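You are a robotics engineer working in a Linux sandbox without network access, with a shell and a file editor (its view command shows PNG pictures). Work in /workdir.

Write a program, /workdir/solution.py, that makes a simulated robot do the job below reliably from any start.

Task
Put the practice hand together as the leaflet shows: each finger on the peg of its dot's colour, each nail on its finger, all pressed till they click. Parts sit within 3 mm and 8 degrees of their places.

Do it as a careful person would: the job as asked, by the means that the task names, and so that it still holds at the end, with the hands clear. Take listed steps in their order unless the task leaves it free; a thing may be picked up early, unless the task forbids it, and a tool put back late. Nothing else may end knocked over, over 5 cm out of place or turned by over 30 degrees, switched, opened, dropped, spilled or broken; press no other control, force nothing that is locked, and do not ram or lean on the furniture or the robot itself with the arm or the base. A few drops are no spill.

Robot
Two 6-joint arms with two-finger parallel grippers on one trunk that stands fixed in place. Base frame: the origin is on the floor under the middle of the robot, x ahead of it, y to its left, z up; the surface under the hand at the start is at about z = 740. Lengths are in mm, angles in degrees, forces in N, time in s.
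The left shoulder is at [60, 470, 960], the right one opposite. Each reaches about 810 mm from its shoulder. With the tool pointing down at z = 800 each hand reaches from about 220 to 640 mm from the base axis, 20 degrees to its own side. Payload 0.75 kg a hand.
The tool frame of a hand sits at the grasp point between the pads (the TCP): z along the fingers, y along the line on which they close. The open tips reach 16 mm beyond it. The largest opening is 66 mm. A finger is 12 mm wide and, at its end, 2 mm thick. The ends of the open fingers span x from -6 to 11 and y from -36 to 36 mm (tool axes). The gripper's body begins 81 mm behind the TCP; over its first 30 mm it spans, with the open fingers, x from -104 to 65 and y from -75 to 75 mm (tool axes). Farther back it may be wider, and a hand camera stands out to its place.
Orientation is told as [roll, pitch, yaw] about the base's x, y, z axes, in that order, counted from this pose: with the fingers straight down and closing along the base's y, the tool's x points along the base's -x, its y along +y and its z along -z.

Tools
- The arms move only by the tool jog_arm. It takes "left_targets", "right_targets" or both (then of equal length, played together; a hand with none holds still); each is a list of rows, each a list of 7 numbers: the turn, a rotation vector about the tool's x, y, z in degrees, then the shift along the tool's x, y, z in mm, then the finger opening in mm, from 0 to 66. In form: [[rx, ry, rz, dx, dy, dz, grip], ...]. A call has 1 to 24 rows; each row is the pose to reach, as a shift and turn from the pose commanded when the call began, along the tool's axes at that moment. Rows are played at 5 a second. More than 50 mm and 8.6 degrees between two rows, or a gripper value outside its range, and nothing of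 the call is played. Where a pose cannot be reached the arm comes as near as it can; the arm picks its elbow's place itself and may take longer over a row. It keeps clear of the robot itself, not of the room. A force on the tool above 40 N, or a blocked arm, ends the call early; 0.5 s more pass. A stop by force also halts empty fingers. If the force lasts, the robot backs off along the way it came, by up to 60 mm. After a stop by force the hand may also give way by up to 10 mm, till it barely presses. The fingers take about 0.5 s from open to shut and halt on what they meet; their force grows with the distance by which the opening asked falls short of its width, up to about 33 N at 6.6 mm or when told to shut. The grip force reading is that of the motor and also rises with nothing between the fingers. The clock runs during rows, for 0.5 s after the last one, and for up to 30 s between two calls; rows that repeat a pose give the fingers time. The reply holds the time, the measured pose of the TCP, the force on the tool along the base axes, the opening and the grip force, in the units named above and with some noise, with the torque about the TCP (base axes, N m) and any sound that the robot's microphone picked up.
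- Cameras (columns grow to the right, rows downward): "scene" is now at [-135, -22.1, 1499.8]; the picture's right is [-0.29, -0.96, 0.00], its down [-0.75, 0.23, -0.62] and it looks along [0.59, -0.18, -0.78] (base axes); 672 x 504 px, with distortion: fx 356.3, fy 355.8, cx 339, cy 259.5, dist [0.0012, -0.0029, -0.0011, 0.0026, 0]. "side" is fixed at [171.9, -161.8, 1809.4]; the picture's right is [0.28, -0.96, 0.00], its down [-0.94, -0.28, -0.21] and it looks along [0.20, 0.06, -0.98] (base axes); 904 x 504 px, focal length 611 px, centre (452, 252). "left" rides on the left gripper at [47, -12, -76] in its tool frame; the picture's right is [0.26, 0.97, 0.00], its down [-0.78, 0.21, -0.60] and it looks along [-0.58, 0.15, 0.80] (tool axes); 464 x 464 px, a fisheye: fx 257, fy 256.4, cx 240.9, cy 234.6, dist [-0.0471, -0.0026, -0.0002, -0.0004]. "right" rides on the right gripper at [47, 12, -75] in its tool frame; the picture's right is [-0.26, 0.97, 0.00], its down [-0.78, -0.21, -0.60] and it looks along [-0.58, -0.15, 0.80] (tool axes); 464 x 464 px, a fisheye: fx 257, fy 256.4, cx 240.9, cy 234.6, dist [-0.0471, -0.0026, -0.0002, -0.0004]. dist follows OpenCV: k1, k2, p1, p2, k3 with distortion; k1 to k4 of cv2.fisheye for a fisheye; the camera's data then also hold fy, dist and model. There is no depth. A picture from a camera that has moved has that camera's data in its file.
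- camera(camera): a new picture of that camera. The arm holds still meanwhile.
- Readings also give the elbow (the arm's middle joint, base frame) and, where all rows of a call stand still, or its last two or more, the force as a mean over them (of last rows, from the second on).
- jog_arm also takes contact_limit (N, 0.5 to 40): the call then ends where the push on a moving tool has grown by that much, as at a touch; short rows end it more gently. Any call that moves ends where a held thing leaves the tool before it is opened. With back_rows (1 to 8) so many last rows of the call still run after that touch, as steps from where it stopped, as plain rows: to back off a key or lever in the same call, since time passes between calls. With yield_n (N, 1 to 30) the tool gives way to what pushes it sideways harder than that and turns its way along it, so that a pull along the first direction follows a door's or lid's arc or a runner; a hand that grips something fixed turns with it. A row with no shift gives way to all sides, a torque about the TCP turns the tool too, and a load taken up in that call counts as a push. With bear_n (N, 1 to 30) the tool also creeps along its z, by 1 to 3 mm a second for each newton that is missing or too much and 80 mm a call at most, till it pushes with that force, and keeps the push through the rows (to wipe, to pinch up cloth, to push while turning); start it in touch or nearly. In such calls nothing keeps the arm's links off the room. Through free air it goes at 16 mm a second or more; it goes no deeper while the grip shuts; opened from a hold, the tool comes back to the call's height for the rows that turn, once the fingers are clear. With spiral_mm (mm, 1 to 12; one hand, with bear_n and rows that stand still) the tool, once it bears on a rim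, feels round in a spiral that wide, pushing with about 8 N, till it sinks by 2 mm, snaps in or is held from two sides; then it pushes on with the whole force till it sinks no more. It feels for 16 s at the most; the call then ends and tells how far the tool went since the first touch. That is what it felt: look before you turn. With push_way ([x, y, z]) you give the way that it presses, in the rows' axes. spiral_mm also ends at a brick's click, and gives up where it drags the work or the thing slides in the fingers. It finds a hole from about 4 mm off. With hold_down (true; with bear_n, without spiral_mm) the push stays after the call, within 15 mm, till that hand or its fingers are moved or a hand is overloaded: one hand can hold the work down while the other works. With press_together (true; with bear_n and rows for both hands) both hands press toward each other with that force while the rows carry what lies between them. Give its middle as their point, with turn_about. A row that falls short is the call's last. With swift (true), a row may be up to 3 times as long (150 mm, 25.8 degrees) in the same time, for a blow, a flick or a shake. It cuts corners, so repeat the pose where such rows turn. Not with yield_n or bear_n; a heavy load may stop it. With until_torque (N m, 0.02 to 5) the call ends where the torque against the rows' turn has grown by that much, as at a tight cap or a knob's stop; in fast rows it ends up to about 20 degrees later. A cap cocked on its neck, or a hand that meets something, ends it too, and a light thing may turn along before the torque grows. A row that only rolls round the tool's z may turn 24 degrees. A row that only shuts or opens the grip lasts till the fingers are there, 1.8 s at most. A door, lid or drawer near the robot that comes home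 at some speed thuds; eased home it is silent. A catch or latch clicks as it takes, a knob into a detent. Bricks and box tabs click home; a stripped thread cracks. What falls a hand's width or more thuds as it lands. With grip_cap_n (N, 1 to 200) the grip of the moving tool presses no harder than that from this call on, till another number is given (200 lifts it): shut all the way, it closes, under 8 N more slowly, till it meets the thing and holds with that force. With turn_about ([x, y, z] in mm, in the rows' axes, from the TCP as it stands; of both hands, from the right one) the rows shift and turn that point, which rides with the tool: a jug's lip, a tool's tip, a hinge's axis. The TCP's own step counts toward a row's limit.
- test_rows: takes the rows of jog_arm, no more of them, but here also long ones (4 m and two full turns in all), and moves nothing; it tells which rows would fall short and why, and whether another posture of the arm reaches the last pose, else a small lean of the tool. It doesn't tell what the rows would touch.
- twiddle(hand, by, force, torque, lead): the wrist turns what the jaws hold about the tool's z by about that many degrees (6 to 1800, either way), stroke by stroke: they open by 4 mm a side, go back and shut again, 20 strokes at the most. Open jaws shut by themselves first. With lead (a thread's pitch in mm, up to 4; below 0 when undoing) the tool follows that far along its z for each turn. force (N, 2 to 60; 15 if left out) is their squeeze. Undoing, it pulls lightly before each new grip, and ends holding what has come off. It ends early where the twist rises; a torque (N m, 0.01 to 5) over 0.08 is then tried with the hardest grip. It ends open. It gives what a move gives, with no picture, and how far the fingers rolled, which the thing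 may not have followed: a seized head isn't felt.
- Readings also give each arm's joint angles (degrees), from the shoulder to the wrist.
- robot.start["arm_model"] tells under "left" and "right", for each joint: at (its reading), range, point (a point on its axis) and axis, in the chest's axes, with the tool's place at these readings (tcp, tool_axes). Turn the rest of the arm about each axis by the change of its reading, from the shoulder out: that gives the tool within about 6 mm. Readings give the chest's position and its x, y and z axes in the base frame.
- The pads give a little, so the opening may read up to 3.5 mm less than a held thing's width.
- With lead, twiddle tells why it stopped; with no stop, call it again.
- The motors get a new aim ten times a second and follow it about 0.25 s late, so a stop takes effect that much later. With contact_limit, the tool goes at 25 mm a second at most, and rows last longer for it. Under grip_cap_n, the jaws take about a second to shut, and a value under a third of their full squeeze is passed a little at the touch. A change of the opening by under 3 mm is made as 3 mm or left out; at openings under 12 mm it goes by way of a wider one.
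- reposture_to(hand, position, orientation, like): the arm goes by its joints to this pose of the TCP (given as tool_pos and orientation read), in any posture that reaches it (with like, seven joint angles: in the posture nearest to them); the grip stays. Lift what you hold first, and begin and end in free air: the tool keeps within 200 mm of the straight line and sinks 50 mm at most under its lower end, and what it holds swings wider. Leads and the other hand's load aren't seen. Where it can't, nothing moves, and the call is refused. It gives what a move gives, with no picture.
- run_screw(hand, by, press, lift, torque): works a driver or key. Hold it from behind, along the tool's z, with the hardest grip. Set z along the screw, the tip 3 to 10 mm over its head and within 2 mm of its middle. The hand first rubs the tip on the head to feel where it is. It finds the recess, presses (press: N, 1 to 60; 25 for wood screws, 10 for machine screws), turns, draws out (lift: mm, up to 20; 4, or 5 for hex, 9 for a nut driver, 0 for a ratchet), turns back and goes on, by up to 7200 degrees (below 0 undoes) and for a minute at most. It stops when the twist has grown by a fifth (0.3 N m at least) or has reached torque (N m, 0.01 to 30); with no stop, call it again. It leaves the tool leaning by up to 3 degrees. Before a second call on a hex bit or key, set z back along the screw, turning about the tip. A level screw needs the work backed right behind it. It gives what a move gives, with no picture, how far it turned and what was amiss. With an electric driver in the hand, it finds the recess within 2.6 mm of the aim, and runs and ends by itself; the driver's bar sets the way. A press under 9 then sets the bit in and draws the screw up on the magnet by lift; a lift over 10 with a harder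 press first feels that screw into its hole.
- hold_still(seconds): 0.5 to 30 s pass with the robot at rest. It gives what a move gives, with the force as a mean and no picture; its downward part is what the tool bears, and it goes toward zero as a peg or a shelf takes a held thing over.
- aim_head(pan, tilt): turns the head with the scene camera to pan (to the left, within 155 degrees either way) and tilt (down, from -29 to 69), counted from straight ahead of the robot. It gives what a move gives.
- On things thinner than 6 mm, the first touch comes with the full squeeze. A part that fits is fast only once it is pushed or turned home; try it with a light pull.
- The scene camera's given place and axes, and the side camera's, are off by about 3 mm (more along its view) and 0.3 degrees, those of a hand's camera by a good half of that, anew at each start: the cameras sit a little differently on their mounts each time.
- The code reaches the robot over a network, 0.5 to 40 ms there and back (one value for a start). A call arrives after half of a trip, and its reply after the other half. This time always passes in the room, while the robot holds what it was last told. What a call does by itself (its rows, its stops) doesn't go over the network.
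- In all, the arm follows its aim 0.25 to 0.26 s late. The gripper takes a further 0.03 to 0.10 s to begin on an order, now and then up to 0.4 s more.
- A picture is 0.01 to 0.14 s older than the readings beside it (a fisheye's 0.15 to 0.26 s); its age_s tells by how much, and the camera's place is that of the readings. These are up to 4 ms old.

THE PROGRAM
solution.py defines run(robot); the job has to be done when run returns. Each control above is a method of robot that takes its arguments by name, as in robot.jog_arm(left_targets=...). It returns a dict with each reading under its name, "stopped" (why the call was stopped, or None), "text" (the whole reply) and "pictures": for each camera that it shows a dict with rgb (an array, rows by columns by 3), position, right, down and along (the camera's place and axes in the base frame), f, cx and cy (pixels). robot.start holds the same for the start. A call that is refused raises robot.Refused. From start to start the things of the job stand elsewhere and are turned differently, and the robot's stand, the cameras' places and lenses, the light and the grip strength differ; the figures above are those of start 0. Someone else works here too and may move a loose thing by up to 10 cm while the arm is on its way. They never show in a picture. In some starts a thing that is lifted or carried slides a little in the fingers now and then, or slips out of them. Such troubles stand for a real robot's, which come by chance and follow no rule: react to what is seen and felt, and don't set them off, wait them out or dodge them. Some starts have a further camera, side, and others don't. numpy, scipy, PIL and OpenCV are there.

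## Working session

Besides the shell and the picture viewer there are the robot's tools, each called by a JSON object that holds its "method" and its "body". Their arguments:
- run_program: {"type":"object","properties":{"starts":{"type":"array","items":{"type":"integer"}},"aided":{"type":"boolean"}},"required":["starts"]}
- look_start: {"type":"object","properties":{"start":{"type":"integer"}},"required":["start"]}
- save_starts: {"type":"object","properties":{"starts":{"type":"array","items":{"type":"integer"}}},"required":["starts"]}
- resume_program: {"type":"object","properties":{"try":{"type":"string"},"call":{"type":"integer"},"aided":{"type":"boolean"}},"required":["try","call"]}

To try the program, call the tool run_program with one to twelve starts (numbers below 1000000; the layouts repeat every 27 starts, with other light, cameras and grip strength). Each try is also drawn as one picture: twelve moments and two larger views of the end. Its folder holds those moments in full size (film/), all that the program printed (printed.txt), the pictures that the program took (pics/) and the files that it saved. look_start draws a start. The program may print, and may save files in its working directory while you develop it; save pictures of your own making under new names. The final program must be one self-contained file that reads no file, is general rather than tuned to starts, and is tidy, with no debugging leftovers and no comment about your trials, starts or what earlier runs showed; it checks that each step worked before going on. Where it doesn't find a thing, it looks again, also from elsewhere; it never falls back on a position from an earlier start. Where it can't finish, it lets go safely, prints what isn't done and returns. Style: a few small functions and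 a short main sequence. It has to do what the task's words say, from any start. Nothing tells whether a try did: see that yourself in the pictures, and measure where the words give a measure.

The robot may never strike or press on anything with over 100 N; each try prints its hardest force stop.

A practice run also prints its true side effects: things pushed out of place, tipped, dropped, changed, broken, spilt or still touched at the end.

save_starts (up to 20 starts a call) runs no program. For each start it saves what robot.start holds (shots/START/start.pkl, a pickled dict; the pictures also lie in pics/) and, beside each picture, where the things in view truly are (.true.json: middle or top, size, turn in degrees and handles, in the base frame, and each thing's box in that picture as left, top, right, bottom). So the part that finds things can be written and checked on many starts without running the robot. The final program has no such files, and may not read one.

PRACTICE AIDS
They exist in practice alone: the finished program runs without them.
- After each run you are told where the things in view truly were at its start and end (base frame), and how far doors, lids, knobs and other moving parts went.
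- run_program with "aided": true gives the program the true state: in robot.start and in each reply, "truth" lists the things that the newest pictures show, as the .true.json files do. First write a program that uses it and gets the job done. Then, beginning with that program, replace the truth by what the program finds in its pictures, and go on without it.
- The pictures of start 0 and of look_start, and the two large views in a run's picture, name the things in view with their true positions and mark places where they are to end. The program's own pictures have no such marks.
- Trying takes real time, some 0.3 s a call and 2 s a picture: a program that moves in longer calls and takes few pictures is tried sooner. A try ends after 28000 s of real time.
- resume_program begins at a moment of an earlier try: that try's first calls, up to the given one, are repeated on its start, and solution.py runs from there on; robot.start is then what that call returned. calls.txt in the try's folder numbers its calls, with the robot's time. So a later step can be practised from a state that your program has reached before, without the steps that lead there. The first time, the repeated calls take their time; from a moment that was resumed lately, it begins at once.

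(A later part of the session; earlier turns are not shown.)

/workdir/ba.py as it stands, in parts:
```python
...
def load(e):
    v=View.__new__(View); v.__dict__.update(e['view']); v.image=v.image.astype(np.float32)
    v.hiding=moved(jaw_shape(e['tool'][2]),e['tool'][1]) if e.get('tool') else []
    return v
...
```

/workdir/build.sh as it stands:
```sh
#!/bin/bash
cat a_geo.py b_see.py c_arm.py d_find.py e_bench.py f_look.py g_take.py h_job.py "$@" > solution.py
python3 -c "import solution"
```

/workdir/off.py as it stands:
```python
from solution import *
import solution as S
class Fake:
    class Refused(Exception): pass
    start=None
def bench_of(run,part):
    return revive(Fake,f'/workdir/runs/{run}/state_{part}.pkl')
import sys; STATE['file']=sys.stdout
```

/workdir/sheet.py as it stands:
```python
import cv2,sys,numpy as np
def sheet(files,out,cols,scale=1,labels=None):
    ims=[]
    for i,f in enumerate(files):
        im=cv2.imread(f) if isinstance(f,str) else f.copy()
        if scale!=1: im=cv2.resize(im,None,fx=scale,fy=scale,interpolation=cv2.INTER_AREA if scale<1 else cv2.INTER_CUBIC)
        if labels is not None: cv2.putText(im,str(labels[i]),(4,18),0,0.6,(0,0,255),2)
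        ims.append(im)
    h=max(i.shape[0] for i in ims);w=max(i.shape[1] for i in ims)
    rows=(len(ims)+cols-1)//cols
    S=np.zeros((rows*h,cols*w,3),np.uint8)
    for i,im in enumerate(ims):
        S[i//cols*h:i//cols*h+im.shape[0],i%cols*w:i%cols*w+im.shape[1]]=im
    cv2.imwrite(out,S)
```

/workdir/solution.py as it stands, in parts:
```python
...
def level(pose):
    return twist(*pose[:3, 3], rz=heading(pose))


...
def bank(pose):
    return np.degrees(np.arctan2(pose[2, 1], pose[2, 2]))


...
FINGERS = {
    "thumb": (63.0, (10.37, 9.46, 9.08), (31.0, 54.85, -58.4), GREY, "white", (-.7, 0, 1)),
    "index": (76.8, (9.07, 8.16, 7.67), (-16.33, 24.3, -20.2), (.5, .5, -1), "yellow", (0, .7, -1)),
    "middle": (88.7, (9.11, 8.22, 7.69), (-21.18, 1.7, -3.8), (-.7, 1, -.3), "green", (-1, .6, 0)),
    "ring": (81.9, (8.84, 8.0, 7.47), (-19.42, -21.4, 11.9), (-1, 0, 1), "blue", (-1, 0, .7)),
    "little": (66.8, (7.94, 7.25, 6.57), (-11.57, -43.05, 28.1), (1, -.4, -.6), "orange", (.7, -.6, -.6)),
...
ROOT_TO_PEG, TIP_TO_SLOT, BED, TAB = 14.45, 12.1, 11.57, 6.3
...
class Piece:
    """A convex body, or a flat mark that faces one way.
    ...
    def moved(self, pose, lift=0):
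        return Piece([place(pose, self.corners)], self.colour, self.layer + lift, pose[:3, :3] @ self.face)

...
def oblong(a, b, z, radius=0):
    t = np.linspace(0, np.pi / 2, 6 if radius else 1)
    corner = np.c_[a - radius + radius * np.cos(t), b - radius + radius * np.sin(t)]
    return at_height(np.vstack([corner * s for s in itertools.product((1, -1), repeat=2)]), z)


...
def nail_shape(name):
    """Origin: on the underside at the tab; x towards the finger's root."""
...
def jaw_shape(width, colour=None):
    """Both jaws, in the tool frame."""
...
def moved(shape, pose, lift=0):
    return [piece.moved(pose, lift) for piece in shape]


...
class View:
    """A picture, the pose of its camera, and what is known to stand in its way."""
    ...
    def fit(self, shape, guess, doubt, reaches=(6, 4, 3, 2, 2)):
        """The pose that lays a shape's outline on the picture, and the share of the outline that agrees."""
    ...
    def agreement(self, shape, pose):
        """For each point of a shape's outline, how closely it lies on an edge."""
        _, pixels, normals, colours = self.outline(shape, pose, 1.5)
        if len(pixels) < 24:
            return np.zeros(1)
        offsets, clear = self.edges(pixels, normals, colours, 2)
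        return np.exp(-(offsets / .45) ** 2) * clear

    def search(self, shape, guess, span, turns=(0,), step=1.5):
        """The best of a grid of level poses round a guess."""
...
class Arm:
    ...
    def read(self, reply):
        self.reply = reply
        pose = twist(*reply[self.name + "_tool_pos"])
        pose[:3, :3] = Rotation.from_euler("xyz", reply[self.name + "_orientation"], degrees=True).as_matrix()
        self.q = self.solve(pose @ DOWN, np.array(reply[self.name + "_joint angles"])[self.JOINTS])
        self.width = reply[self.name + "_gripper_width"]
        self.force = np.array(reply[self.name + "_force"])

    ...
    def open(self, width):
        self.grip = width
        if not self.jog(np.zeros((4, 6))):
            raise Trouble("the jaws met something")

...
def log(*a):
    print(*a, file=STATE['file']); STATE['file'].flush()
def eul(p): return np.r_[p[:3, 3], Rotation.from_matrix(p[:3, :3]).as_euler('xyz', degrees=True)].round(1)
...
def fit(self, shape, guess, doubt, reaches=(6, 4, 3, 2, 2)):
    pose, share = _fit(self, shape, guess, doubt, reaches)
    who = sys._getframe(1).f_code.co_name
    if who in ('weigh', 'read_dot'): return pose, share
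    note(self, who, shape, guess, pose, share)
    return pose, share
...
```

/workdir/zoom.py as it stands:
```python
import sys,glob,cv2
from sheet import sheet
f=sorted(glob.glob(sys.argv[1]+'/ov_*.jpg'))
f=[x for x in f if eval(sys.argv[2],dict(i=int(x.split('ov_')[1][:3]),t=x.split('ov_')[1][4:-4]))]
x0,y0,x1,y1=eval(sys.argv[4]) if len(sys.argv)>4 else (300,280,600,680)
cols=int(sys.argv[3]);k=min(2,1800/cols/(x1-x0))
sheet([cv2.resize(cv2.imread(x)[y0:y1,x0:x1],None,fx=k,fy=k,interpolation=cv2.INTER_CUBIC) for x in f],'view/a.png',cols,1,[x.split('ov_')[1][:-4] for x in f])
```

```bash
cd /workdir && python3 - <<'E'
import pickle,numpy as np,solution as S
from solution import *
for run in ('1000','1004'):
    L=pickle.load(open(f'runs/039_start{run}/log.pkl','rb'))
    for i,e in enumerate(L):
        for who,n,g,p,s in e['fits']:
            if who in('pick_up','examine'): print(run,i,who,round(s,2),'guess',eul(g)[[0,1,2,5]],'fit',eul(p))
E
grep -n "TROUBLE the jaws missed" -B12 runs/039_start1000/log.txt | cut -c1-170 | sed -n 1,45p
```

```text
1000 14 examine 0.3 guess [ 301.7 -501.1  746.2  141.2] fit [ 301.7 -501.1  746.2  -44.5   -6.   141.2]
1000 15 pick_up 0.86 guess [ 302.6 -502.2  746.2  145.2] fit [ 302.6 -500.1  747.7    0.     0.   139.5]
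1000 16 pick_up 0.9 guess [ 301.2 -501.   747.7  135.5] fit [ 302.9 -499.9  748.8    0.1    0.   138.4]
1000 18 examine 0.74 guess [ 315.9 -520.1  747.2  123.6] fit [ 315.9 -520.1  747.2    0.   -22.   123.6]
1000 19 pick_up 0.93 guess [ 315.5 -518.6  747.2  119.6] fit [ 315.4 -519.7  747.5   -0.     0.   124.6]
1000 20 pick_up 0.96 guess [ 315.1 -519.4  747.5  120.6] fit [ 315.9 -521.   748.9   -0.    -0.   125.5]
1000 25 examine 0.58 guess [ 305.2 -521.3  746.2  138.7] fit [ 305.2 -521.3  746.2  -44.5   -6.   138.7]
1000 26 pick_up 0.89 guess [ 304.9 -521.5  746.2  142.7] fit [ 305.7 -520.5  747.8    0.     0.   136.3]
1000 27 pick_up 0.86 guess [ 304.7 -520.8  747.8  140.3] fit [ 305.9 -520.   748.6    0.1    0.   136.1]
1000 29 examine 0.76 guess [ 317.  -519.7  747.2  123.5] fit [ 317.  -519.7  747.2    0.   -22.   123.5]
1000 30 pick_up 0.98 guess [ 317.3 -519.5  747.2  119.5] fit [ 317.  -519.7  748.    -0.     0.   124.8]
1000 31 pick_up 0.91 guess [ 316.3 -519.5  748.   124.8] fit [ 317.  -520.6  748.5   -0.     0.   126.1]
1000 35 examine 0.82 guess [ 259.3 -250.4  758.2  121.3] fit [ 259.3 -250.4  758.2  180.     0.   121.3]
1000 36 pick_up 1.0 guess [ 261.  -249.5  758.2  117.3] fit [ 259.4 -249.5  759.7   -0.     0.   120.1]
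1000 37 pick_up 1.0 guess [ 261.  -249.8  759.7  116.1] fit [ 259.4 -249.4  759.9   -0.     0.   119.9]
1000 39 examine 0.28 guess [ 307.3 -179.9  762.    -3.1] fit [ 307.3 -179.9  762.    90.     0.    -3.1]
1000 40 pick_up 0.91 guess [ 306.  -180.1  762.    -7.1] fit [ 307.  -178.7  763.1    0.     0.    -4. ]
1000 41 pick_up 0.96 guess [ 307.5 -180.2  763.1   -8. ] fit [ 307.5 -178.1  764.     0.     0.    -3.8]
1000 43 examine 0.23 guess [345.6 -79.  746.2  30.2] fit [345.6 -79.  746.2  44.5  -6.   30.2]
1000 44 pick_up 0.93 guess [345.9 -79.3 746.2  26.2] fit [345.3 -78.2 747.5  -0.    0.   31.9]
1000 45 pick_up 0.9 guess [344.2 -78.3 747.5  31.9] fit [345.  -77.9 748.7  -0.1   0.   32.9]
1000 47 examine 0.53 guess [343.6 -79.7 747.2  24.2] fit [343.6 -79.7 747.2   0.  -22.   24.2]
1000 48 pick_up 1.0 guess [342.8 -82.  747.2  20.2] fit [343.1 -80.2 747.6  -0.    0.   24.1]
1000 49 pick_up 0.98 guess [342.7 -81.9 747.6  20.1] fit [343.  -80.3 748.   -0.    0.   24.3]
1000 56 examine 0.59 guess [ 323.9 -550.7  744.2  139.9] fit [ 323.9 -550.7  744.2  180.    -0.   139.9]
1000 57 pick_up 1.0 guess [ 324.2 -550.5  744.2  135.9] fit [ 323.5 -549.6  745.4   -0.     0.   140.6]
1000 58 pick_up 1.0 guess [ 324.1 -550.3  745.4  136.6] fit [ 323.8 -549.4  746.4   -0.     0.   140.5]
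1000 63 examine 0.6 guess [ 321.7 -564.1  744.2  113.8] fit [ 321.7 -564.1  744.2  180.     0.   113.8]
1000 64 pick_up 1.0 guess [ 322.1 -564.   744.2  109.8] fit [ 321.4 -563.4  745.8   -0.     0.   114.8]
1000 65 pick_up 1.0 guess [ 321.1 -562.9  745.8  110.8] fit [ 321.  -563.   745.9   -0.     0.   114.8]
1000 67 examine 0.28 guess [ 463.1 -156.5  762.    58.5] fit [ 463.1 -156.5  762.    90.     0.    58.5]
1000 68 pick_up 1.0 guess [ 462.2 -155.7  762.    54.5] fit [ 461.9 -155.3  763.6    0.     0.    58. ]
1000 69 pick_up 0.96 guess [ 462.5 -156.7  763.6   54. ] fit [ 461.7 -155.1  764.8    0.1    0.    58.3]
1000 71 examine 0.57 guess [404.8 -74.6 746.2  61.3] fit [404.8 -74.6 746.2  44.5  -6.   61.3]
1000 72 pick_up 0.93 guess [404.  -73.9 746.2  57.3] fit [403.9 -73.9 748.   -0.1   0.   62.5]
1000 73 pick_up 0.92 guess [403.3 -74.6 748.   58.5] fit [402.9 -73.7 749.   -0.    0.   62.6]
1000 75 examine 0.56 guess [404.  -78.6 747.2  54.5] fit [404.  -78.6 747.2   0.  -22.   54.5]
1000 76 pick_up 0.94 guess [405.5 -79.8 747.2  50.5] fit [404.1 -79.4 747.7  -0.    0.   54.3]
1000 77 pick_up 0.96 guess [404.4 -78.9 747.7  50.3] fit [403.5 -79.8 748.4  -0.    0.   54.3]
1000 81 examine 0.75 guess [ 343.5 -100.1  744.2 -152.1] fit [ 343.5 -100.1  744.2 -180.     0.  -152.1]
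1000 82 pick_up 1.0 guess [ 343.3  -99.7  744.2 -156.1] fit [ 342.7 -100.1  745.3   -0.     0.  -151.8]
1000 83 pick_up 1.0 guess [ 342.3 -100.4  745.3 -155.8] fit [ 342.4 -100.2  745.5   -0.     0.  -151.7]
1000 86 examine 0.56 guess [ 362.6 -106.8  744.2 -166. ] fit [ 362.6 -106.8  744.2 -180.     0.  -166. ]
1000 87 pick_up 1.0 guess [ 362.5 -106.4  744.2 -170. ] fit [ 362.  -106.6  745.1   -0.     0.  -165.2]
1000 88 pick_up 1.0 guess [ 361.5 -106.8  745.1 -169.2] fit [ 361.9 -106.5  745.7   -0.     0.  -165.5]
1000 91 examine 0.35 guess [ 371.6 -114.8  744.2 -169.5] fit [ 371.6 -114.8  744.2 -180.     0.  -169.5]
1000 92 pick_up 1.0 guess [ 371.4 -113.   744.2 -173.5] fit [ 371.2 -114.2  745.3   -0.     0.  -169.4]
1000 93 pick_up 1.0 guess [ 370.7 -114.4  745.3 -173.4] fit [ 371.  -114.2  745.7   -0.     0.  -169.6]
1004 14 examine 0.41 guess [ 384.3 -137.5  747.2   -0.7] fit [ 384.3 -137.5  747.2    0.   -22.    -0.7]
1004 15 pick_up 1.0 guess [ 384.3 -137.9  747.2   -4.7] fit [ 383.7 -137.5  748.4   -0.     0.    -0.7]
1004 16 pick_up 0.92 guess [ 382.7 -137.   748.4   -0.7] fit [ 383.3 -137.6  748.6    0.     0.    -0.1]
1004 20 examine 0.61 guess [ 241.5 -358.4  744.2  153.9] fit [ 241.5 -358.4  744.2  180.     0.   153.9]
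1004 21 pick_up 1.0 guess [ 241.7 -358.   744.2  149.9] fit [ 241.7 -357.9  746.     0.     0.   152.9]
1004 22 pick_up 1.0 guess [ 242.5 -358.5  746.   148.9] fit [ 241.8 -357.9  746.5    0.    -0.   153.3]
1004 25 examine 0.5 guess [ 226.6 -368.8  744.2 -158.4] fit [ 226.6 -368.8  744.2  180.     0.  -158.4]
1004 26 pick_up 1.0 guess [ 225.  -368.9  744.2 -162.4] fit [ 226.6 -368.9  746.5    0.    -0.  -158.6]
1004 27 pick_up 1.0 guess [ 227.6 -368.7  746.5 -162.6] fit [ 227.  -368.7  747.    -0.     0.  -158.5]
90-   [18] examine other 0.74 n32 [ 0. -0.  0.  0.  0.  0.]
91-   at [ 315.9 -520.1  747.2    0.   -22.   123.6] [([317.0, -525.0, 744.0], 39.0, 22)]
92-   at [ 315.9 -520.1  747.2    0.   -22.   123.6] [([317.0, -525.0, 744.0], 39.0, 22)]
93-pick_up white right call 66 clock 122.3 real 116
94-         mv travel r miss [ 0.05 -0.59  0.41] st 336 want [ -4.8   19.24 -18.59] short [-0.02  0.2  -0.11  0.17  0.18 -0.32] trim [-0.12 -0.13 -0.02  0.02 -0.08 -0.06]
95-         mv pick_up r miss [ 1.4  -0.9   0.41] st 332 want [0.34 1.34 0.75] short [-0.07  0.04  0.19  0.21  0.05 -0.46] trim [-0.13 -0.13  0.02  0.07 -0.07 -0.15] slac
96-   [19] pick_up other 0.93 n46 [-1.01  0.65  0.28 -0.01  0.    4.96]
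97-         mv pick_up r miss [ 0.08 -0.12 -0.07] st 327 want [0.78 2.1  1.45] short [ 0.07  0.19 -0.27 -0.18  0.42  0.04] trim [-0.12 -0.09 -0.04  0.03  0.02 -0.15] slac
98-   [20] pick_up other 0.96 n54 [-1.83  0.1   1.45 -0.01 -0.    4.93]
99-take_hold right call 71 clock 130.4 real 123
100-         mv creep r miss [-0.64 -0.64 -0.77] st 323 want [0.76 2.47 0.58] short [ 0.26 -0.13 -0.08 -0.16  0.12  0.17] trim [-0.07 -0.11 -0.05 -0.    0.04 -0.11] slack
101-         mv creep r miss [-0.55 -0.13  0.53] st 323 want [ 0.26 -0.13 -0.08] short [ 0.16  0.11 -0.09 -0.11 -0.09  0.09] trim [-0.03 -0.09 -0.05 -0.02  0.02 -0.09] sl
102:TROUBLE the jaws missed it call 74
--
342-   at [ 323.9 -550.7  744.2  180.    -0.   139.9] [([327.0, -555.0, 745.0], -133.0, 180)]
343-   at [ 323.9 -550.7  744.2  180.    -0.   139.9] [([327.0, -555.0, 745.0], -133.0, 180)]
344-plan_relay white call 230 clock 451.7 real 397
345-   plan right cost 3.2 tool [ 333.8 -546.8  755.     0.    30.    49.9] open 37.3 release [ 359.4 -732.9  761.2    0.   -60.    90. ] lie [ 354.4 -722.1  751.8   90. 
346-pick_up white right call 230 clock 451.7 real 397
347-         mv travel r miss [-0.62 -0.43  0.02] st 353 want [ 26.    22.19 -19.36] short [ 0.1   0.13 -0.2   0.02  0.17  0.13] trim [-0.01 -0.03  0.08 -0.   -0.05  0.02
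348-         mv pick_up r miss [-0.37  0.27  0.13] st 350 want [-0.5   1.15  0.6 ] short [-0.02  0.2  -0.25  0.02  0.25  0.17] trim [-0.01  0.01  0.03  0.   -0.    0.06] 
349-   [57] pick_up other 1.00 n47 [ 1.11 -0.14  1.16 -0.    0.01  4.71]
350-         mv pick_up r miss [ 0.01  0.2  -0.9 ] st 343 want [-0.71  1.71  1.32] short [ 0.06 -0.09 -0.02 -0.1   0.22  0.23] trim [ 0.   -0.01  0.02 -0.02  0.04  0.1 ] 
351-   [58] pick_up other 1.00 n54 [ 0.93 -0.47  1.04 -0.    0.01  3.94]
352-take_hold right call 235 clock 458.9 real 403
353-         mv creep r miss [ 0.01 -0.11 -0.23] st 338 want [-1.08  1.91  1.01] short [ 0.04 -0.04  0.02 -0.02  0.04  0.21] trim [ 0.01 -0.02  0.03 -0.02  0.05  0.15] sl
354:TROUBLE the jaws missed it call 237
--
518-   at [ 343.5 -100.1  744.2 -180.     0.  -152.1] [([349.0, -100.0, 745.0], -66.0, 180)]
519-plan_relay white call 338 clock 663.8 real 574
520-   plan right cost 3.2 tool [343.5 -89.5 755.    0.   30.  117.9] open 37.3 release [389.1 -73.1 761.2   0.  -60.  -30. ] lie [401.  -74.1 751.8  90.    0.   60. ]
521-pick_up white right call 338 clock 663.8 real 574
522-         mv travel r miss [-1.09 -1.52  1.31] st 539 want [ 16.04  21.79 -29.2 ] short [ 0.01  0.05  0.07 -0.16 -0.64  0.48] trim [-0.03 -0.05  0.    0.32  0.24 -0.37
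523-         mv pick_up r miss [-1.06 -1.33 -0.9 ] st 536 want [-0.42  0.36  1.32] short [ 0.   -0.22  0.14 -0.15 -0.47  0.54] trim [-0.03 -0.09  0.03  0.29  0.15 -0.27] 
524-   [82] pick_up other 1.00 n48 [ 0.69  0.08  1.11 -0.    0.01  4.32]
525-         mv pick_up r miss [-2.64 -2.13 -4.36] st 530 want [-0.61  0.13  2.41] short [-0.09 -0.32 -0.39 -0.21  0.12 -0.2 ] trim [-0.04 -0.15 -0.04  0.24  0.18 -0.31] 
526-   [83] pick_up other 1.00 n55 [-0.19 -0.13  0.21 -0.    0.    4.13]
527-take_hold right call 343 clock 671.0 real 580
528-         mv creep r miss [-1.25  0.46  0.93] st 525 want [-0.84  0.42  1.54] short [-0.1  -0.09  0.36 -0.23 -0.56  0.49] trim [-0.06 -0.17  0.03  0.2   0.08 -0.22] sl
529-         mv creep r miss [-0.23 -0.64  0.23] st 525 want [-0.1  -0.09  0.36] short [ 0.03 -0.02  0.06 -0.09 -0.24  0.46] trim [-0.06 -0.17  0.04  0.18  0.03 -0.12] sl
530:TROUBLE the jaws missed it call 346
--
551-   plan right cost 3.2 tool [365.2 -96.5 755.    0.   30.  104. ] open 37.3 release [389.1 -73.1 761.2  -0.  -60.  -30. ] lie [401.  -74.1 751.8  90.    0.   60. ]
552-pick_up white right call 356 clock 696.8 real 599
553-         mv travel r miss [-0.92 -0.63 -0.31] st 564 want [ 14.18  27.08 -39.48] short [ 0.03  0.51 -0.95 -0.23  0.7  -0.08] trim [-0.06 -0.17  0.04  0.18  0.03 -0.12
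```

```bash
cd /workdir && python3 - <<'E'
import pickle,glob,numpy as np,solution as S
from solution import *
rows=[]
for d in sorted(glob.glob('runs/031_*')+glob.glob('runs/029_*')):
    try: L=pickle.load(open(d+'/log.pkl','rb'))
    except Exception as ex: print(d,ex); continue
    out=[]
    for i,e in enumerate(L):
        for who,n,g,p,s in e['fits']:
            if who in('pick_up',) and s>.6: out.append((e['tool'][0][0],round(p[0,3]),round(p[1,3]),round(p[2,3]-740,1)))
    print(d[5:],' '.join('%s%d,%d:%.1f'%o for o in out[1::2]))
E
```

```text
029_start100 
029_start101 
029_start102 
029_start103 
029_start104 
029_start105 
029_start106 
029_start107 
031_start1000 
031_start1001 
031_start1002 
031_start1003 
031_start1004 
031_start1005 
031_start1006 
031_start1007 
031_start1008 
031_start1009 
031_start1010 
031_start1011 
```

```bash
cd /workdir && grep -n -E "pick_up|examine" runs/039_start1002/log.txt | grep "\[" | grep -v " mv " | cut -c1-120; python3 zoom.py runs/039_start1002 'i>=22' 5 '(250,230,650,730)'
```

```text
59:   [15] examine other 0.51 n26 [ 0.  0.  0.  0. -0. -0.]
67:   [16] pick_up other 0.83 n36 [ 0.92  0.63  0.58 -0.    0.03 -0.21]
69:   [17] pick_up other 0.78 n40 [-0.93 -0.34  0.36 -0.01  0.03  0.27]
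96:   [19] examine other 0.81 n31 [-0. -0.  0. -0.  0.  0.]
104:   [20] pick_up other 1.00 n45 [ 1.09 -0.29  1.6   0.    0.01  3.73]
106:   [21] pick_up other 1.00 n51 [ 1.21 -0.3   0.8   0.   -0.    3.97]
130:   [23] examine other 0.20 n31 [ 0.  0.  0.  0. -0. -0.]
138:   [24] pick_up other 0.51 n43 [ 1.35  1.57 -0.09  0.    0.    3.51]
156:   [27] examine other 0.26 n31 [0. 0. 0. 0. 0. 0.]
164:   [28] pick_up other 0.51 n43 [ 0.81  1.04 -0.42  0.01 -0.    3.  ]
182:   [31] examine other 0.23 n31 [0. 0. 0. 0. 0. 0.]
190:   [32] pick_up other 0.53 n43 [ 1.09  1.12 -0.31  0.    0.    3.06]
```

View /workdir/view/a.png

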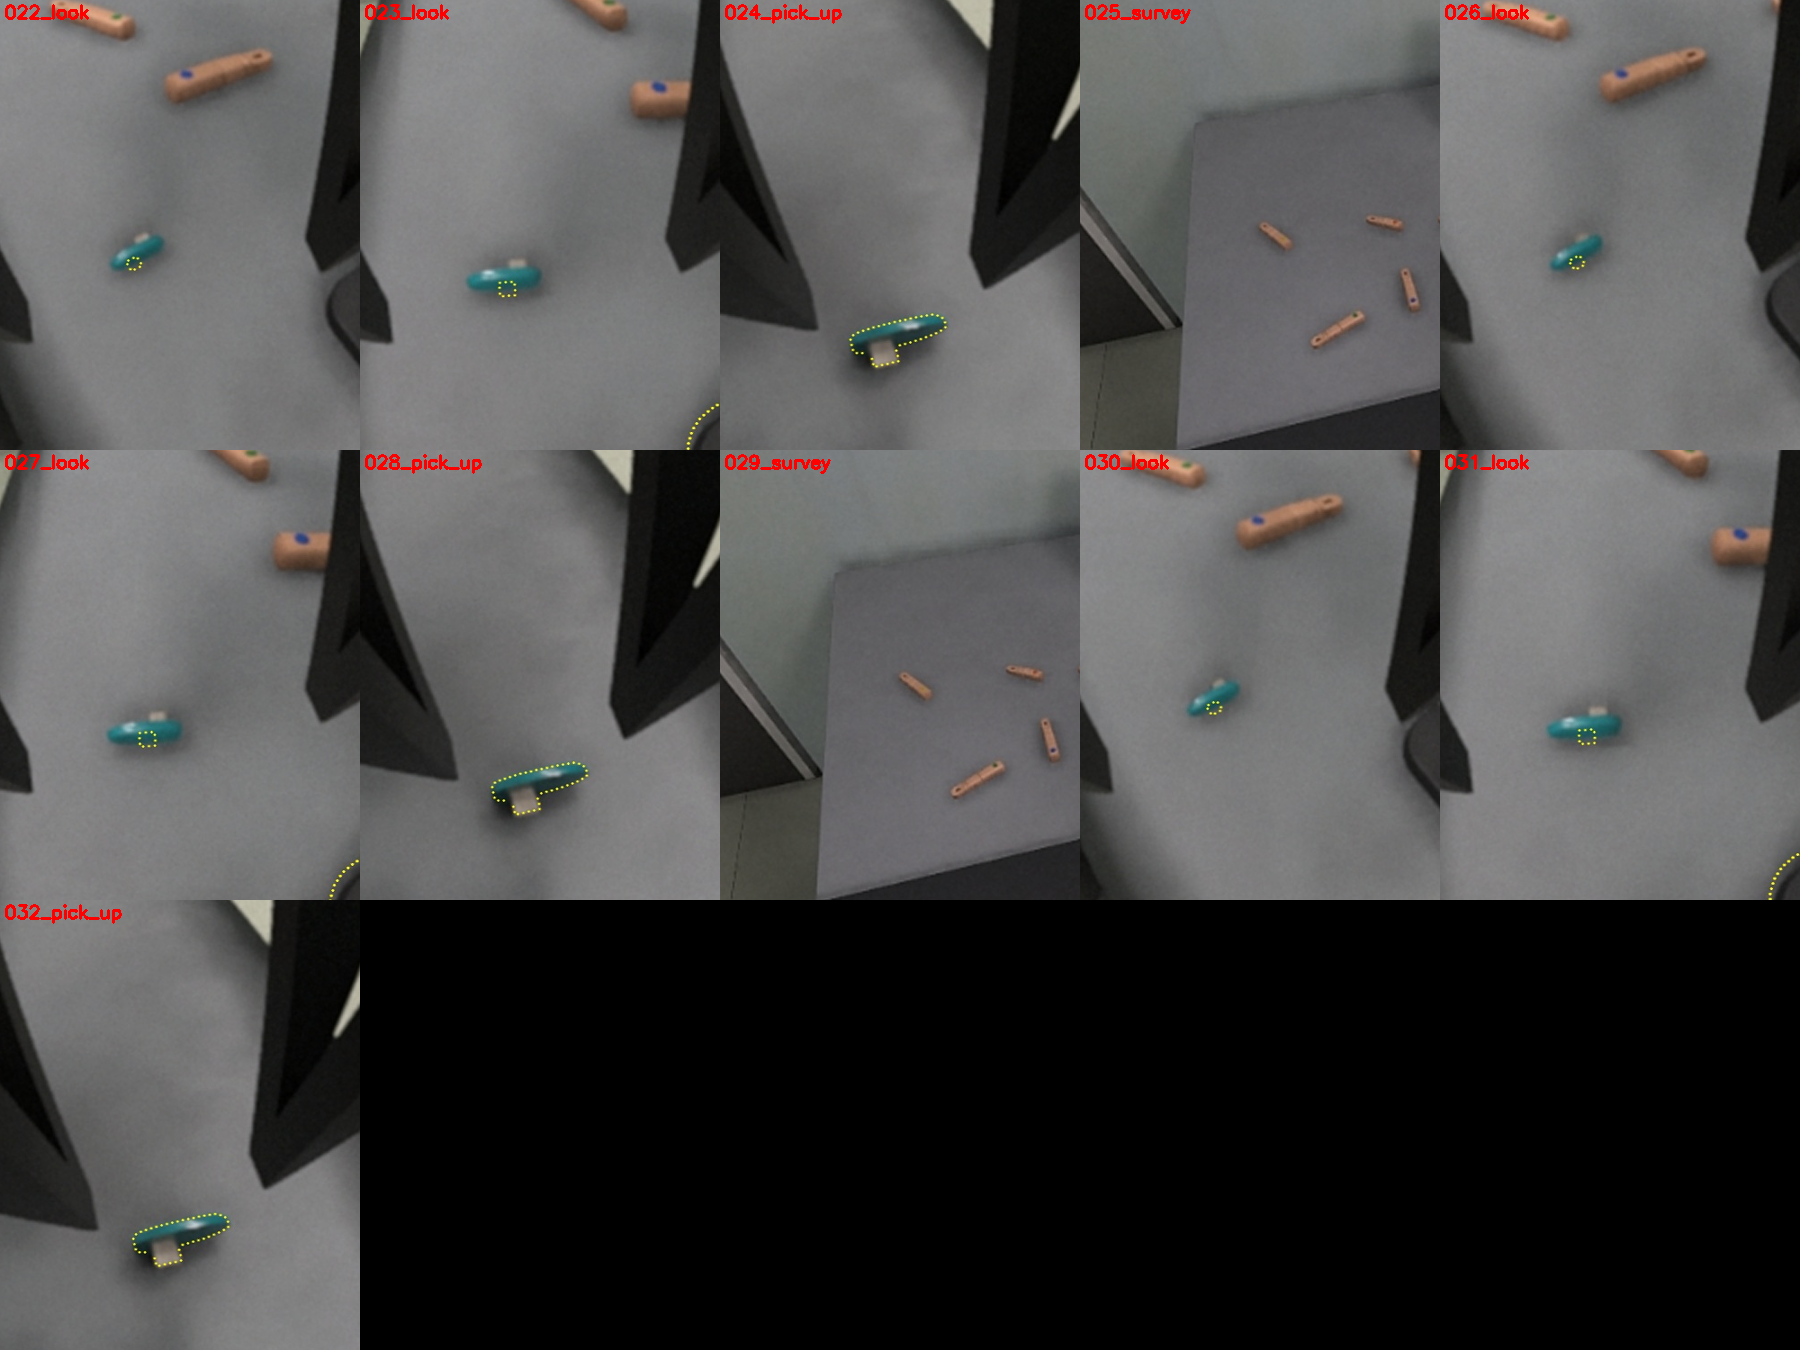

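```bash
cd /workdir && python3 - <<'E'
import pickle,glob,collections,numpy as np,solution as S
from solution import *
for d in sorted(glob.glob('runs/031_*'))[:12]:
    L=pickle.load(open(d+'/log.pkl','rb'))
    c=collections.Counter(w for e in L for w,*_ in e['fits'])
    if d.endswith('1000'): print(c)
    out=[]
    for i,e in enumerate(L):
        for who,n,g,p,s in e['fits']:
            if who.startswith(('take','pick','grasp','close')) and n in FINGERS and s>.6: out.append((e['tool'][0][0],round(p[0,3]),round(p[1,3]),round(p[2,3]-740,1)))
    print(d[5:],' '.join('%s%d,%d:%.1f'%o for o in out[1::2]))
E
```

```text
Counter({'find_hand': 65, 'find_holder': 52, 'sight': 41, 'survey': 32, 'find_play': 24, 'locate_finger': 22, 'pick_finger': 19, 'calibrate': 8, 'is_in_place': 8, '__init__': 2})
031_start1000 l244,126:0.1 r283,64:0.4 r471,-40:0.6 r438,-91:0.2 l406,308:-1.7 r283,65:-0.6 l497,59:-1.3 r343,34:-0.6 r380,2:0.2
031_start1001 l614,126:0.6 r353,26:-0.7 l286,281:-0.2 r293,57:-1.9 r284,53:-1.6 l324,167:-0.7 r292,57:-1.4 l540,69:-0.3 r355,28:-1.6 l430,120:-0.3 r355,27:-1.5
031_start1002 r489,-189:2.1 r501,-180:1.2 l556,118:1.1 r308,34:2.1 l378,16:-0.1 r336,6:1.8 r356,-64:0.7 r536,-76:1.5 r473,-122:0.9
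031_start1003 l264,135:-0.5 r289,55:0.5 l518,295:-2.9 r349,27:-1.1 r255,-138:0.1 r290,-29:-0.0 l395,80:-1.9 r287,57:-0.4 r412,-39:0.6 r380,-30:0.0
031_start1004 r607,-98:0.3 r409,-89:0.4 l309,170:-1.6 r285,60:-0.3 r479,-77:-0.1 l419,41:-1.9 r374,-4:-0.3 r262,-127:-0.1
031_start1005 l347,58:-0.4 r314,30:0.3 r451,-95:-0.2 r628,-90:-0.7 r471,-90:-0.1 r509,-19:-0.3 r470,-61:-0.5 r259,-77:0.1
031_start1006 r350,-9:1.2 l283,223:-0.6 r290,66:1.1 r413,30:0.5 r380,-1:0.9 l524,175:-1.1 r350,32:-0.1 l474,238:-0.5 r351,34:0.7
031_start1007 r279,-6:-0.8 l449,127:-2.2 r386,-2:-0.9 l302,54:-1.3 r293,29:-2.5 r494,28:0.4 r410,3:-0.1 l372,175:-1.6 r294,60:-1.3
031_start1008 l276,147:-0.6 r293,63:-0.1 l254,207:-0.5 r291,61:-0.2 l375,32:-0.4 r319,-1:-0.2 l439,99:0.2 r322,1:0.4 l365,348:-0.5 r292,63:-0.2
031_start1009 r478,-90:0.8 l601,95:-1.5 r437,-27:0.3 l403,87:-1.8 r349,35:-0.0 r587,-110:0.3 r500,-120:-0.7 l386,174:-1.7 r352,34:-0.1
031_start1010 l409,106:-0.1 r345,34:3.2 l398,222:-0.9 r346,35:2.6 r193,51:4.1 l443,135:-2.3 r344,34:2.6 r517,-61:1.6 r469,-90:1.1
031_start1011 l449,73:0.8 r382,2:0.9 l381,212:0.1 r379,5:0.4 r271,43:0.7 l276,134:-1.4 r290,66:0.8 l325,26:-0.6 r320,3:1.0
```

```bash
cd /workdir && sed -n 1,25p v5.py; cat > v9.py <<'E'
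import pickle,glob,numpy as np,solution as S
from solution import *
def view_of(e):
    v=View.__new__(View); v.__dict__.update(e['view']); v.image=v.image.astype(np.float32)
    v.hiding=moved(jaw_shape(e['tool'][2]),e['tool'][1]) if e['tool'] else []
    return v
import re
cases=[]
for d in sorted(glob.glob('runs/039_*')+glob.glob('runs/038_*')):
    L=pickle.load(open(d+'/log.pkl','rb'))
    name=re.search(r'RESULT (\w+)',open(d+'/log.txt').read()).group(1)
    ex=None
    for i,e in enumerate(L):
        for who,n,g,p,s in e['fits']:
            if who=='examine': ex=p
            if who=='pick_up' and ex is not None: cases.append((d[5:],i,name,view_of(e),ex,p))
if __name__=='__main__':
  for tip,root,wide in ((0,0,0),(.6,0,0),(0,.6,0),(.3,.3,0),(.3,.3,.15),(.5,.5,.15)):
    out={}
    for d,i,name,v,ex,p in cases:
        sh=nail_shape(name); c=sh[0].corners
        c[:,0]+=np.where(c[:,0]<-15,-tip,0)+np.where(c[:,0]>5,root,0); c[:,1]*=1+wide/8
        sh=sh+[Piece([oblong(3.5,1.6,0),oblong(3.5,1.6,-TAB)],None)]
        att=inv(level(ex))@ex; sh=moved(sh,att)
        f,s=v.fit(sh,p,(5,5,10,.3,.3,5))
        out.setdefault(int(round(abs(bank(ex))/45)*45),[]).append((f[2,3]-ex[2,3],v.agreement(sh,f).mean()))
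    print(tip,root,wide,{k:(len(x),*np.mean(x,0).round(2),np.std(x,0)[0].round(2)) for k,x in sorted(out.items())})
E
python3 v9.py | sed 's/np.float64//g'
```

```text
# offline: survey on logged head views; holder nail agreement
from off import *
import glob, pickle, time
from shots import sheet
def view_of(e):
    v = View.__new__(View); v.__dict__.update(e['view']); v.image = v.image.astype(np.float32); v.hiding = []
    if e['tool']: v.hiding = moved(jaw_shape(e['tool'][2]), e['tool'][1])
    return v
if __name__ == '__main__':
  View.fit = S._fit; S.rectangle = S._rect
  ims = []
  for run in sorted(glob.glob('runs/031_*') + glob.glob('runs/029_*')):
    L = pickle.load(open(run + '/log.pkl', 'rb')); out = []
    b = Bench.__new__(Bench); b.park = lambda a: None; b.left = b.right = None; b.rack = None; b.last_seen = {}
    E = [e for e in L if e['tag'] == 'survey']; seen = set()
    for e in E:
        if len(e['mounted']) in seen: continue
        seen.add(len(e['mounted']))
        v = view_of(e); b.mounted = e['mounted']
        class K:
            call = staticmethod(lambda *a, **k: None); picture = staticmethod(lambda c: v)
        b.link = K; t0 = time.time()
        try: b.survey()
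        except Trouble: out.append('X'); continue
        n = 5 - sum(m in FINGERS for m in b.mounted)Traceback (most recent call last):
  File "/workdir/v9.py", line 25, in <module>
    f,s=v.fit(sh,p,(5,5,10,.3,.3,5))
        ~~~~~^^^^^^^^^^^^^^^^^^^^^^^
  File "/workdir/solution.py", line 1418, in fit
    note(self, who, shape, guess, pose, share)
    ~~~~^^^^^^^^^^^^^^^^^^^^^^^^^^^^^^^^^^^^^^
  File "/workdir/solution.py", line 1425, in note
    e = LOG[self.number]
        ~~~^^^^^^^^^^^^^
IndexError: list index out of range
```

```bash
cd /workdir && ./build.sh && python3 v9.py | sed 's/np.float64//g'
```

```text
0 0 0 {0: (30, (0.77), (0.74), (0.48)), 45: (16, (3.01), (0.68), (1.16)), 90: (9, (1.39), (0.65), (1.56)), 180: (23, (1.92), (0.75), (0.7))}
0.6 0 0 {0: (30, (-0.08), (0.6), (0.65)), 45: (16, (1.54), (0.55), (1.11)), 90: (9, (-0.52), (0.58), (1.72)), 180: (23, (0.68), (0.71), (0.55))}
0 0.6 0 {0: (30, (-0.61), (0.65), (0.7)), 45: (16, (1.35), (0.58), (1.19)), 90: (9, (-0.75), (0.59), (1.84)), 180: (23, (0.49), (0.75), (0.59))}
0.3 0.3 0 {0: (30, (-0.33), (0.62), (0.68)), 45: (16, (1.46), (0.56), (1.29)), 90: (9, (-0.74), (0.59), (1.86)), 180: (23, (0.59), (0.73), (0.56))}
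0.3 0.3 0.15 {0: (30, (-1.18), (0.72), (0.68)), 45: (16, (1.07), (0.63), (1.32)), 90: (9, (-0.93), (0.62), (1.85)), 180: (23, (-0.3), (0.75), (0.52))}
0.5 0.5 0.15 {0: (30, (-1.89), (0.63), (0.8)), 45: (16, (0.24), (0.56), (1.34)), 90: (9, (-2.06), (0.57), (1.72)), 180: (23, (-1.17), (0.73), (0.77))}
```

```bash
cd /workdir && for s in 1000 1004 1006; do echo == $s; tail -60 runs/039_start$s/log.txt | grep -v " mv " | cut -c1-150 | tail -32; done
```

```text
== 1000
   [93] pick_up other 1.00 n54 [-0.3  -0.17  0.42 -0.    0.    3.79]
take_hold right call 381 clock 740.4 real 633
   width 26.9 off [-0.21  0.1  -0.08  0.04 -0.05  0.25]
put_down white right call 384 clock 747.7 real 640
locate white call 391 clock 765.8 real 656
  look_at [ 378. -110.] right
   [94] look other 0.50 n8 [0. 0. 0. 0. 0. 0.]
  look_at [ 354. -412.] right
   [95] look other 0.50 n8 [0. 0. 0. 0. 0. 0.]
  look_at [ 332. -430.] right
   [96] look other 0.50 n8 [0. 0. 0. 0. 0. 0.]
  look_at [ 400. -470.] right
   [97] look other 0.50 n8 [0. 0. 0. 0. 0. 0.]
  look_at [ 374. -504.] right
   [98] look other 0.50 n8 [0. 0. 0. 0. 0. 0.]
  look_at [ 438. -526.] right
   [99] look other 0.50 n8 [0. 0. 0. 0. 0. 0.]
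  look_at [ 460. -558.] right
   [100] look other 0.50 n8 [0. 0. 0. 0. 0. 0.]
  look_at [ 420. -562.] right
   [101] look other 0.50 n8 [0. 0. 0. 0. 0. 0.]
calibrate left call 408 clock 801.9 real 698
   [102] calibrate base 0.99 n247 [-0.77 -3.27 -3.88  1.38  2.24 -2.22]
   [103] calibrate base 0.97 n285 [-1.22 -1.63 -1.38  0.44  0.18 -0.11]
   [104] calibrate base 0.97 n258 [-0.55  0.4   0.48 -0.11  0.03 -0.1 ]
   [105] calibrate base 0.98 n265 [-1.16 -0.71  0.1  -0.14  0.34  0.  ]
  look_at [330 280] left
   [106] look other 0.50 n8 [0. 0. 0. 0. 0. 0.]
  look_at [330 150] right
   [107] look other 0.50 n8 [0. 0. 0. 0. 0. 0.]
TROUBLE it is not to be seen call 423
RESULT white FAILED
== 1004
   [25] find_hand base 0.96 n166 [-0.26  1.83  0.39 -0.21  0.07 -0.04]
   [25] find_hand base 0.96 n166 [ 0.05  0.08 -0.06 -0.12  0.03  0.03]
   [25] examine other 0.50 n31 [ 0.  0.  0. -0. -0. -0.]
   at [ 226.6 -368.8  744.2  180.     0.  -158.4] [([235.0, -365.0, 745.0], -56.0, 180)]
   at [ 226.6 -368.8  744.2  180.     0.  -158.4] [([235.0, -365.0, 745.0], -56.0, 180)]
plan_relay purple call 83 clock 141.8 real 136
   plan right cost 5.4 tool [ 238.5 -372.7  755.     0.    30.   -38.4] open 44.8 release [ 320.6 -712.9  761.2    0.   -60.    90. ] lie [ 325.6 -702
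pick_up purple right call 83 clock 141.8 real 136
   [26] pick_up other 1.00 n47 [-1.52  0.52  2.34  0.   -0.    3.81]
   [27] pick_up other 1.00 n53 [ 0.51 -0.19  0.5  -0.    0.01  4.11]
take_hold right call 89 clock 153.1 real 144
TROUBLE the jaws missed it call 91
   rectangle 250 0.2 [ 471.31 -299.14  740.      0.      0.     -3.  ]
   [28] survey base 1.00 n122 [ 0.14 -1.25  0.   -0.   -0.    2.85]
   rectangle 52 0.45 [ 474.4  -635.68  740.      0.      0.      9.  ]
fetch purple call 96 clock 164.8 real 155
locate purple call 96 clock 164.8 real 155
  look_at [ 224. -362.] right
   [29] look other 0.50 n8 [0. 0. 0. 0. 0. 0.]
  look_at [ 436. -326.] right
   [30] look other 0.50 n8 [0. 0. 0. 0. 0. 0.]
calibrate left call 101 clock 180.7 real 168
   [31] calibrate base 0.92 n196 [ 1.11 -1.94 -3.29  1.14  1.14 -0.16]
   [32] calibrate base 0.97 n194 [-1.07  0.44 -0.25  0.16  0.01 -0.05]
   [33] calibrate base 0.98 n159 [-0.18  0.8  -0.67 -0.02  0.29 -0.31]
   [34] calibrate base 0.92 n201 [ 1.01 -0.27 -0.09  0.06  0.06 -0.03]
  look_at [330 280] left
   [35] look other 0.50 n8 [0. 0. 0. 0. 0. 0.]
  look_at [330 150] right
   [36] look other 0.50 n8 [0. 0. 0. 0. 0. 0.]
TROUBLE it is not to be seen call 116
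RESULT purple FAILED
== 1006
   [54] calibrate base 0.95 n219 [ 0.51 -0.04 -0.09 -0.05  0.17 -0.07]
   [55] calibrate base 0.90 n263 [-1.32  0.44  0.07  0.05  0.28 -0.15]
  look_at [330 280] left
   [56] look other 0.50 n8 [0. 0. 0. 0. 0. 0.]
  look_at [330 150] right
   [57] look other 0.50 n8 [0. 0. 0. 0. 0. 0.]
TROUBLE it is not to be seen call 232
   rectangle 250 0.24 [ 464. -192.  740.    0.    0.    0.]
   [58] survey base 0.99 n144 [ 1.01 -2.44  0.   -0.    0.01  0.38]
   rectangle 52 0.25 [ 505.69 -509.52  740.      0.      0.     27.  ]
fetch red call 236 clock 455.0 real 398
locate red call 236 clock 455.0 real 398
  look_at [ 382. -336.] right
   [59] look other 0.50 n8 [0. 0. 0. 0. 0. 0.]
  look_at [330 280] left
   [60] look other 0.50 n8 [0. 0. 0. 0. 0. 0.]
  look_at [330 150] right
   [61] look other 0.50 n8 [0. 0. 0. 0. 0. 0.]
TROUBLE it is not to be seen call 245
   rectangle 250 0.24 [ 464. -192.  740.    0.    0.    0.]
   [62] survey base 0.99 n144 [ 1.02 -2.42  0.   -0.    0.02  0.39]
   rectangle 52 0.26 [ 505.69 -509.52  740.      0.      0.     27.  ]
fetch red call 249 clock 488.6 real 423
locate red call 249 clock 488.6 real 423
  look_at [ 382. -336.] right
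   [63] look other 0.50 n8 [0. 0. 0. 0. 0. 0.]
  look_at [330 280] left
   [64] look other 0.50 n8 [0. 0. 0. 0. 0. 0.]
  look_at [330 150] right
   [65] look other 0.50 n8 [0. 0. 0. 0. 0. 0.]
TROUBLE it is not to be seen call 258
RESULT red FAILED
```

```bash
cd /workdir && python3 - <<'E'
import cv2,glob
from sheet import sheet
f=[glob.glob(p)[0] for p in ('runs/039_start1000/ov_094*','runs/039_start1000/ov_095*','runs/039_start1004/ov_029*','runs/039_start1006/ov_059*')]
sheet(f,'view/a.png',2,.9,[x[9:] for x in f])
E
```

```text
(no output)
```

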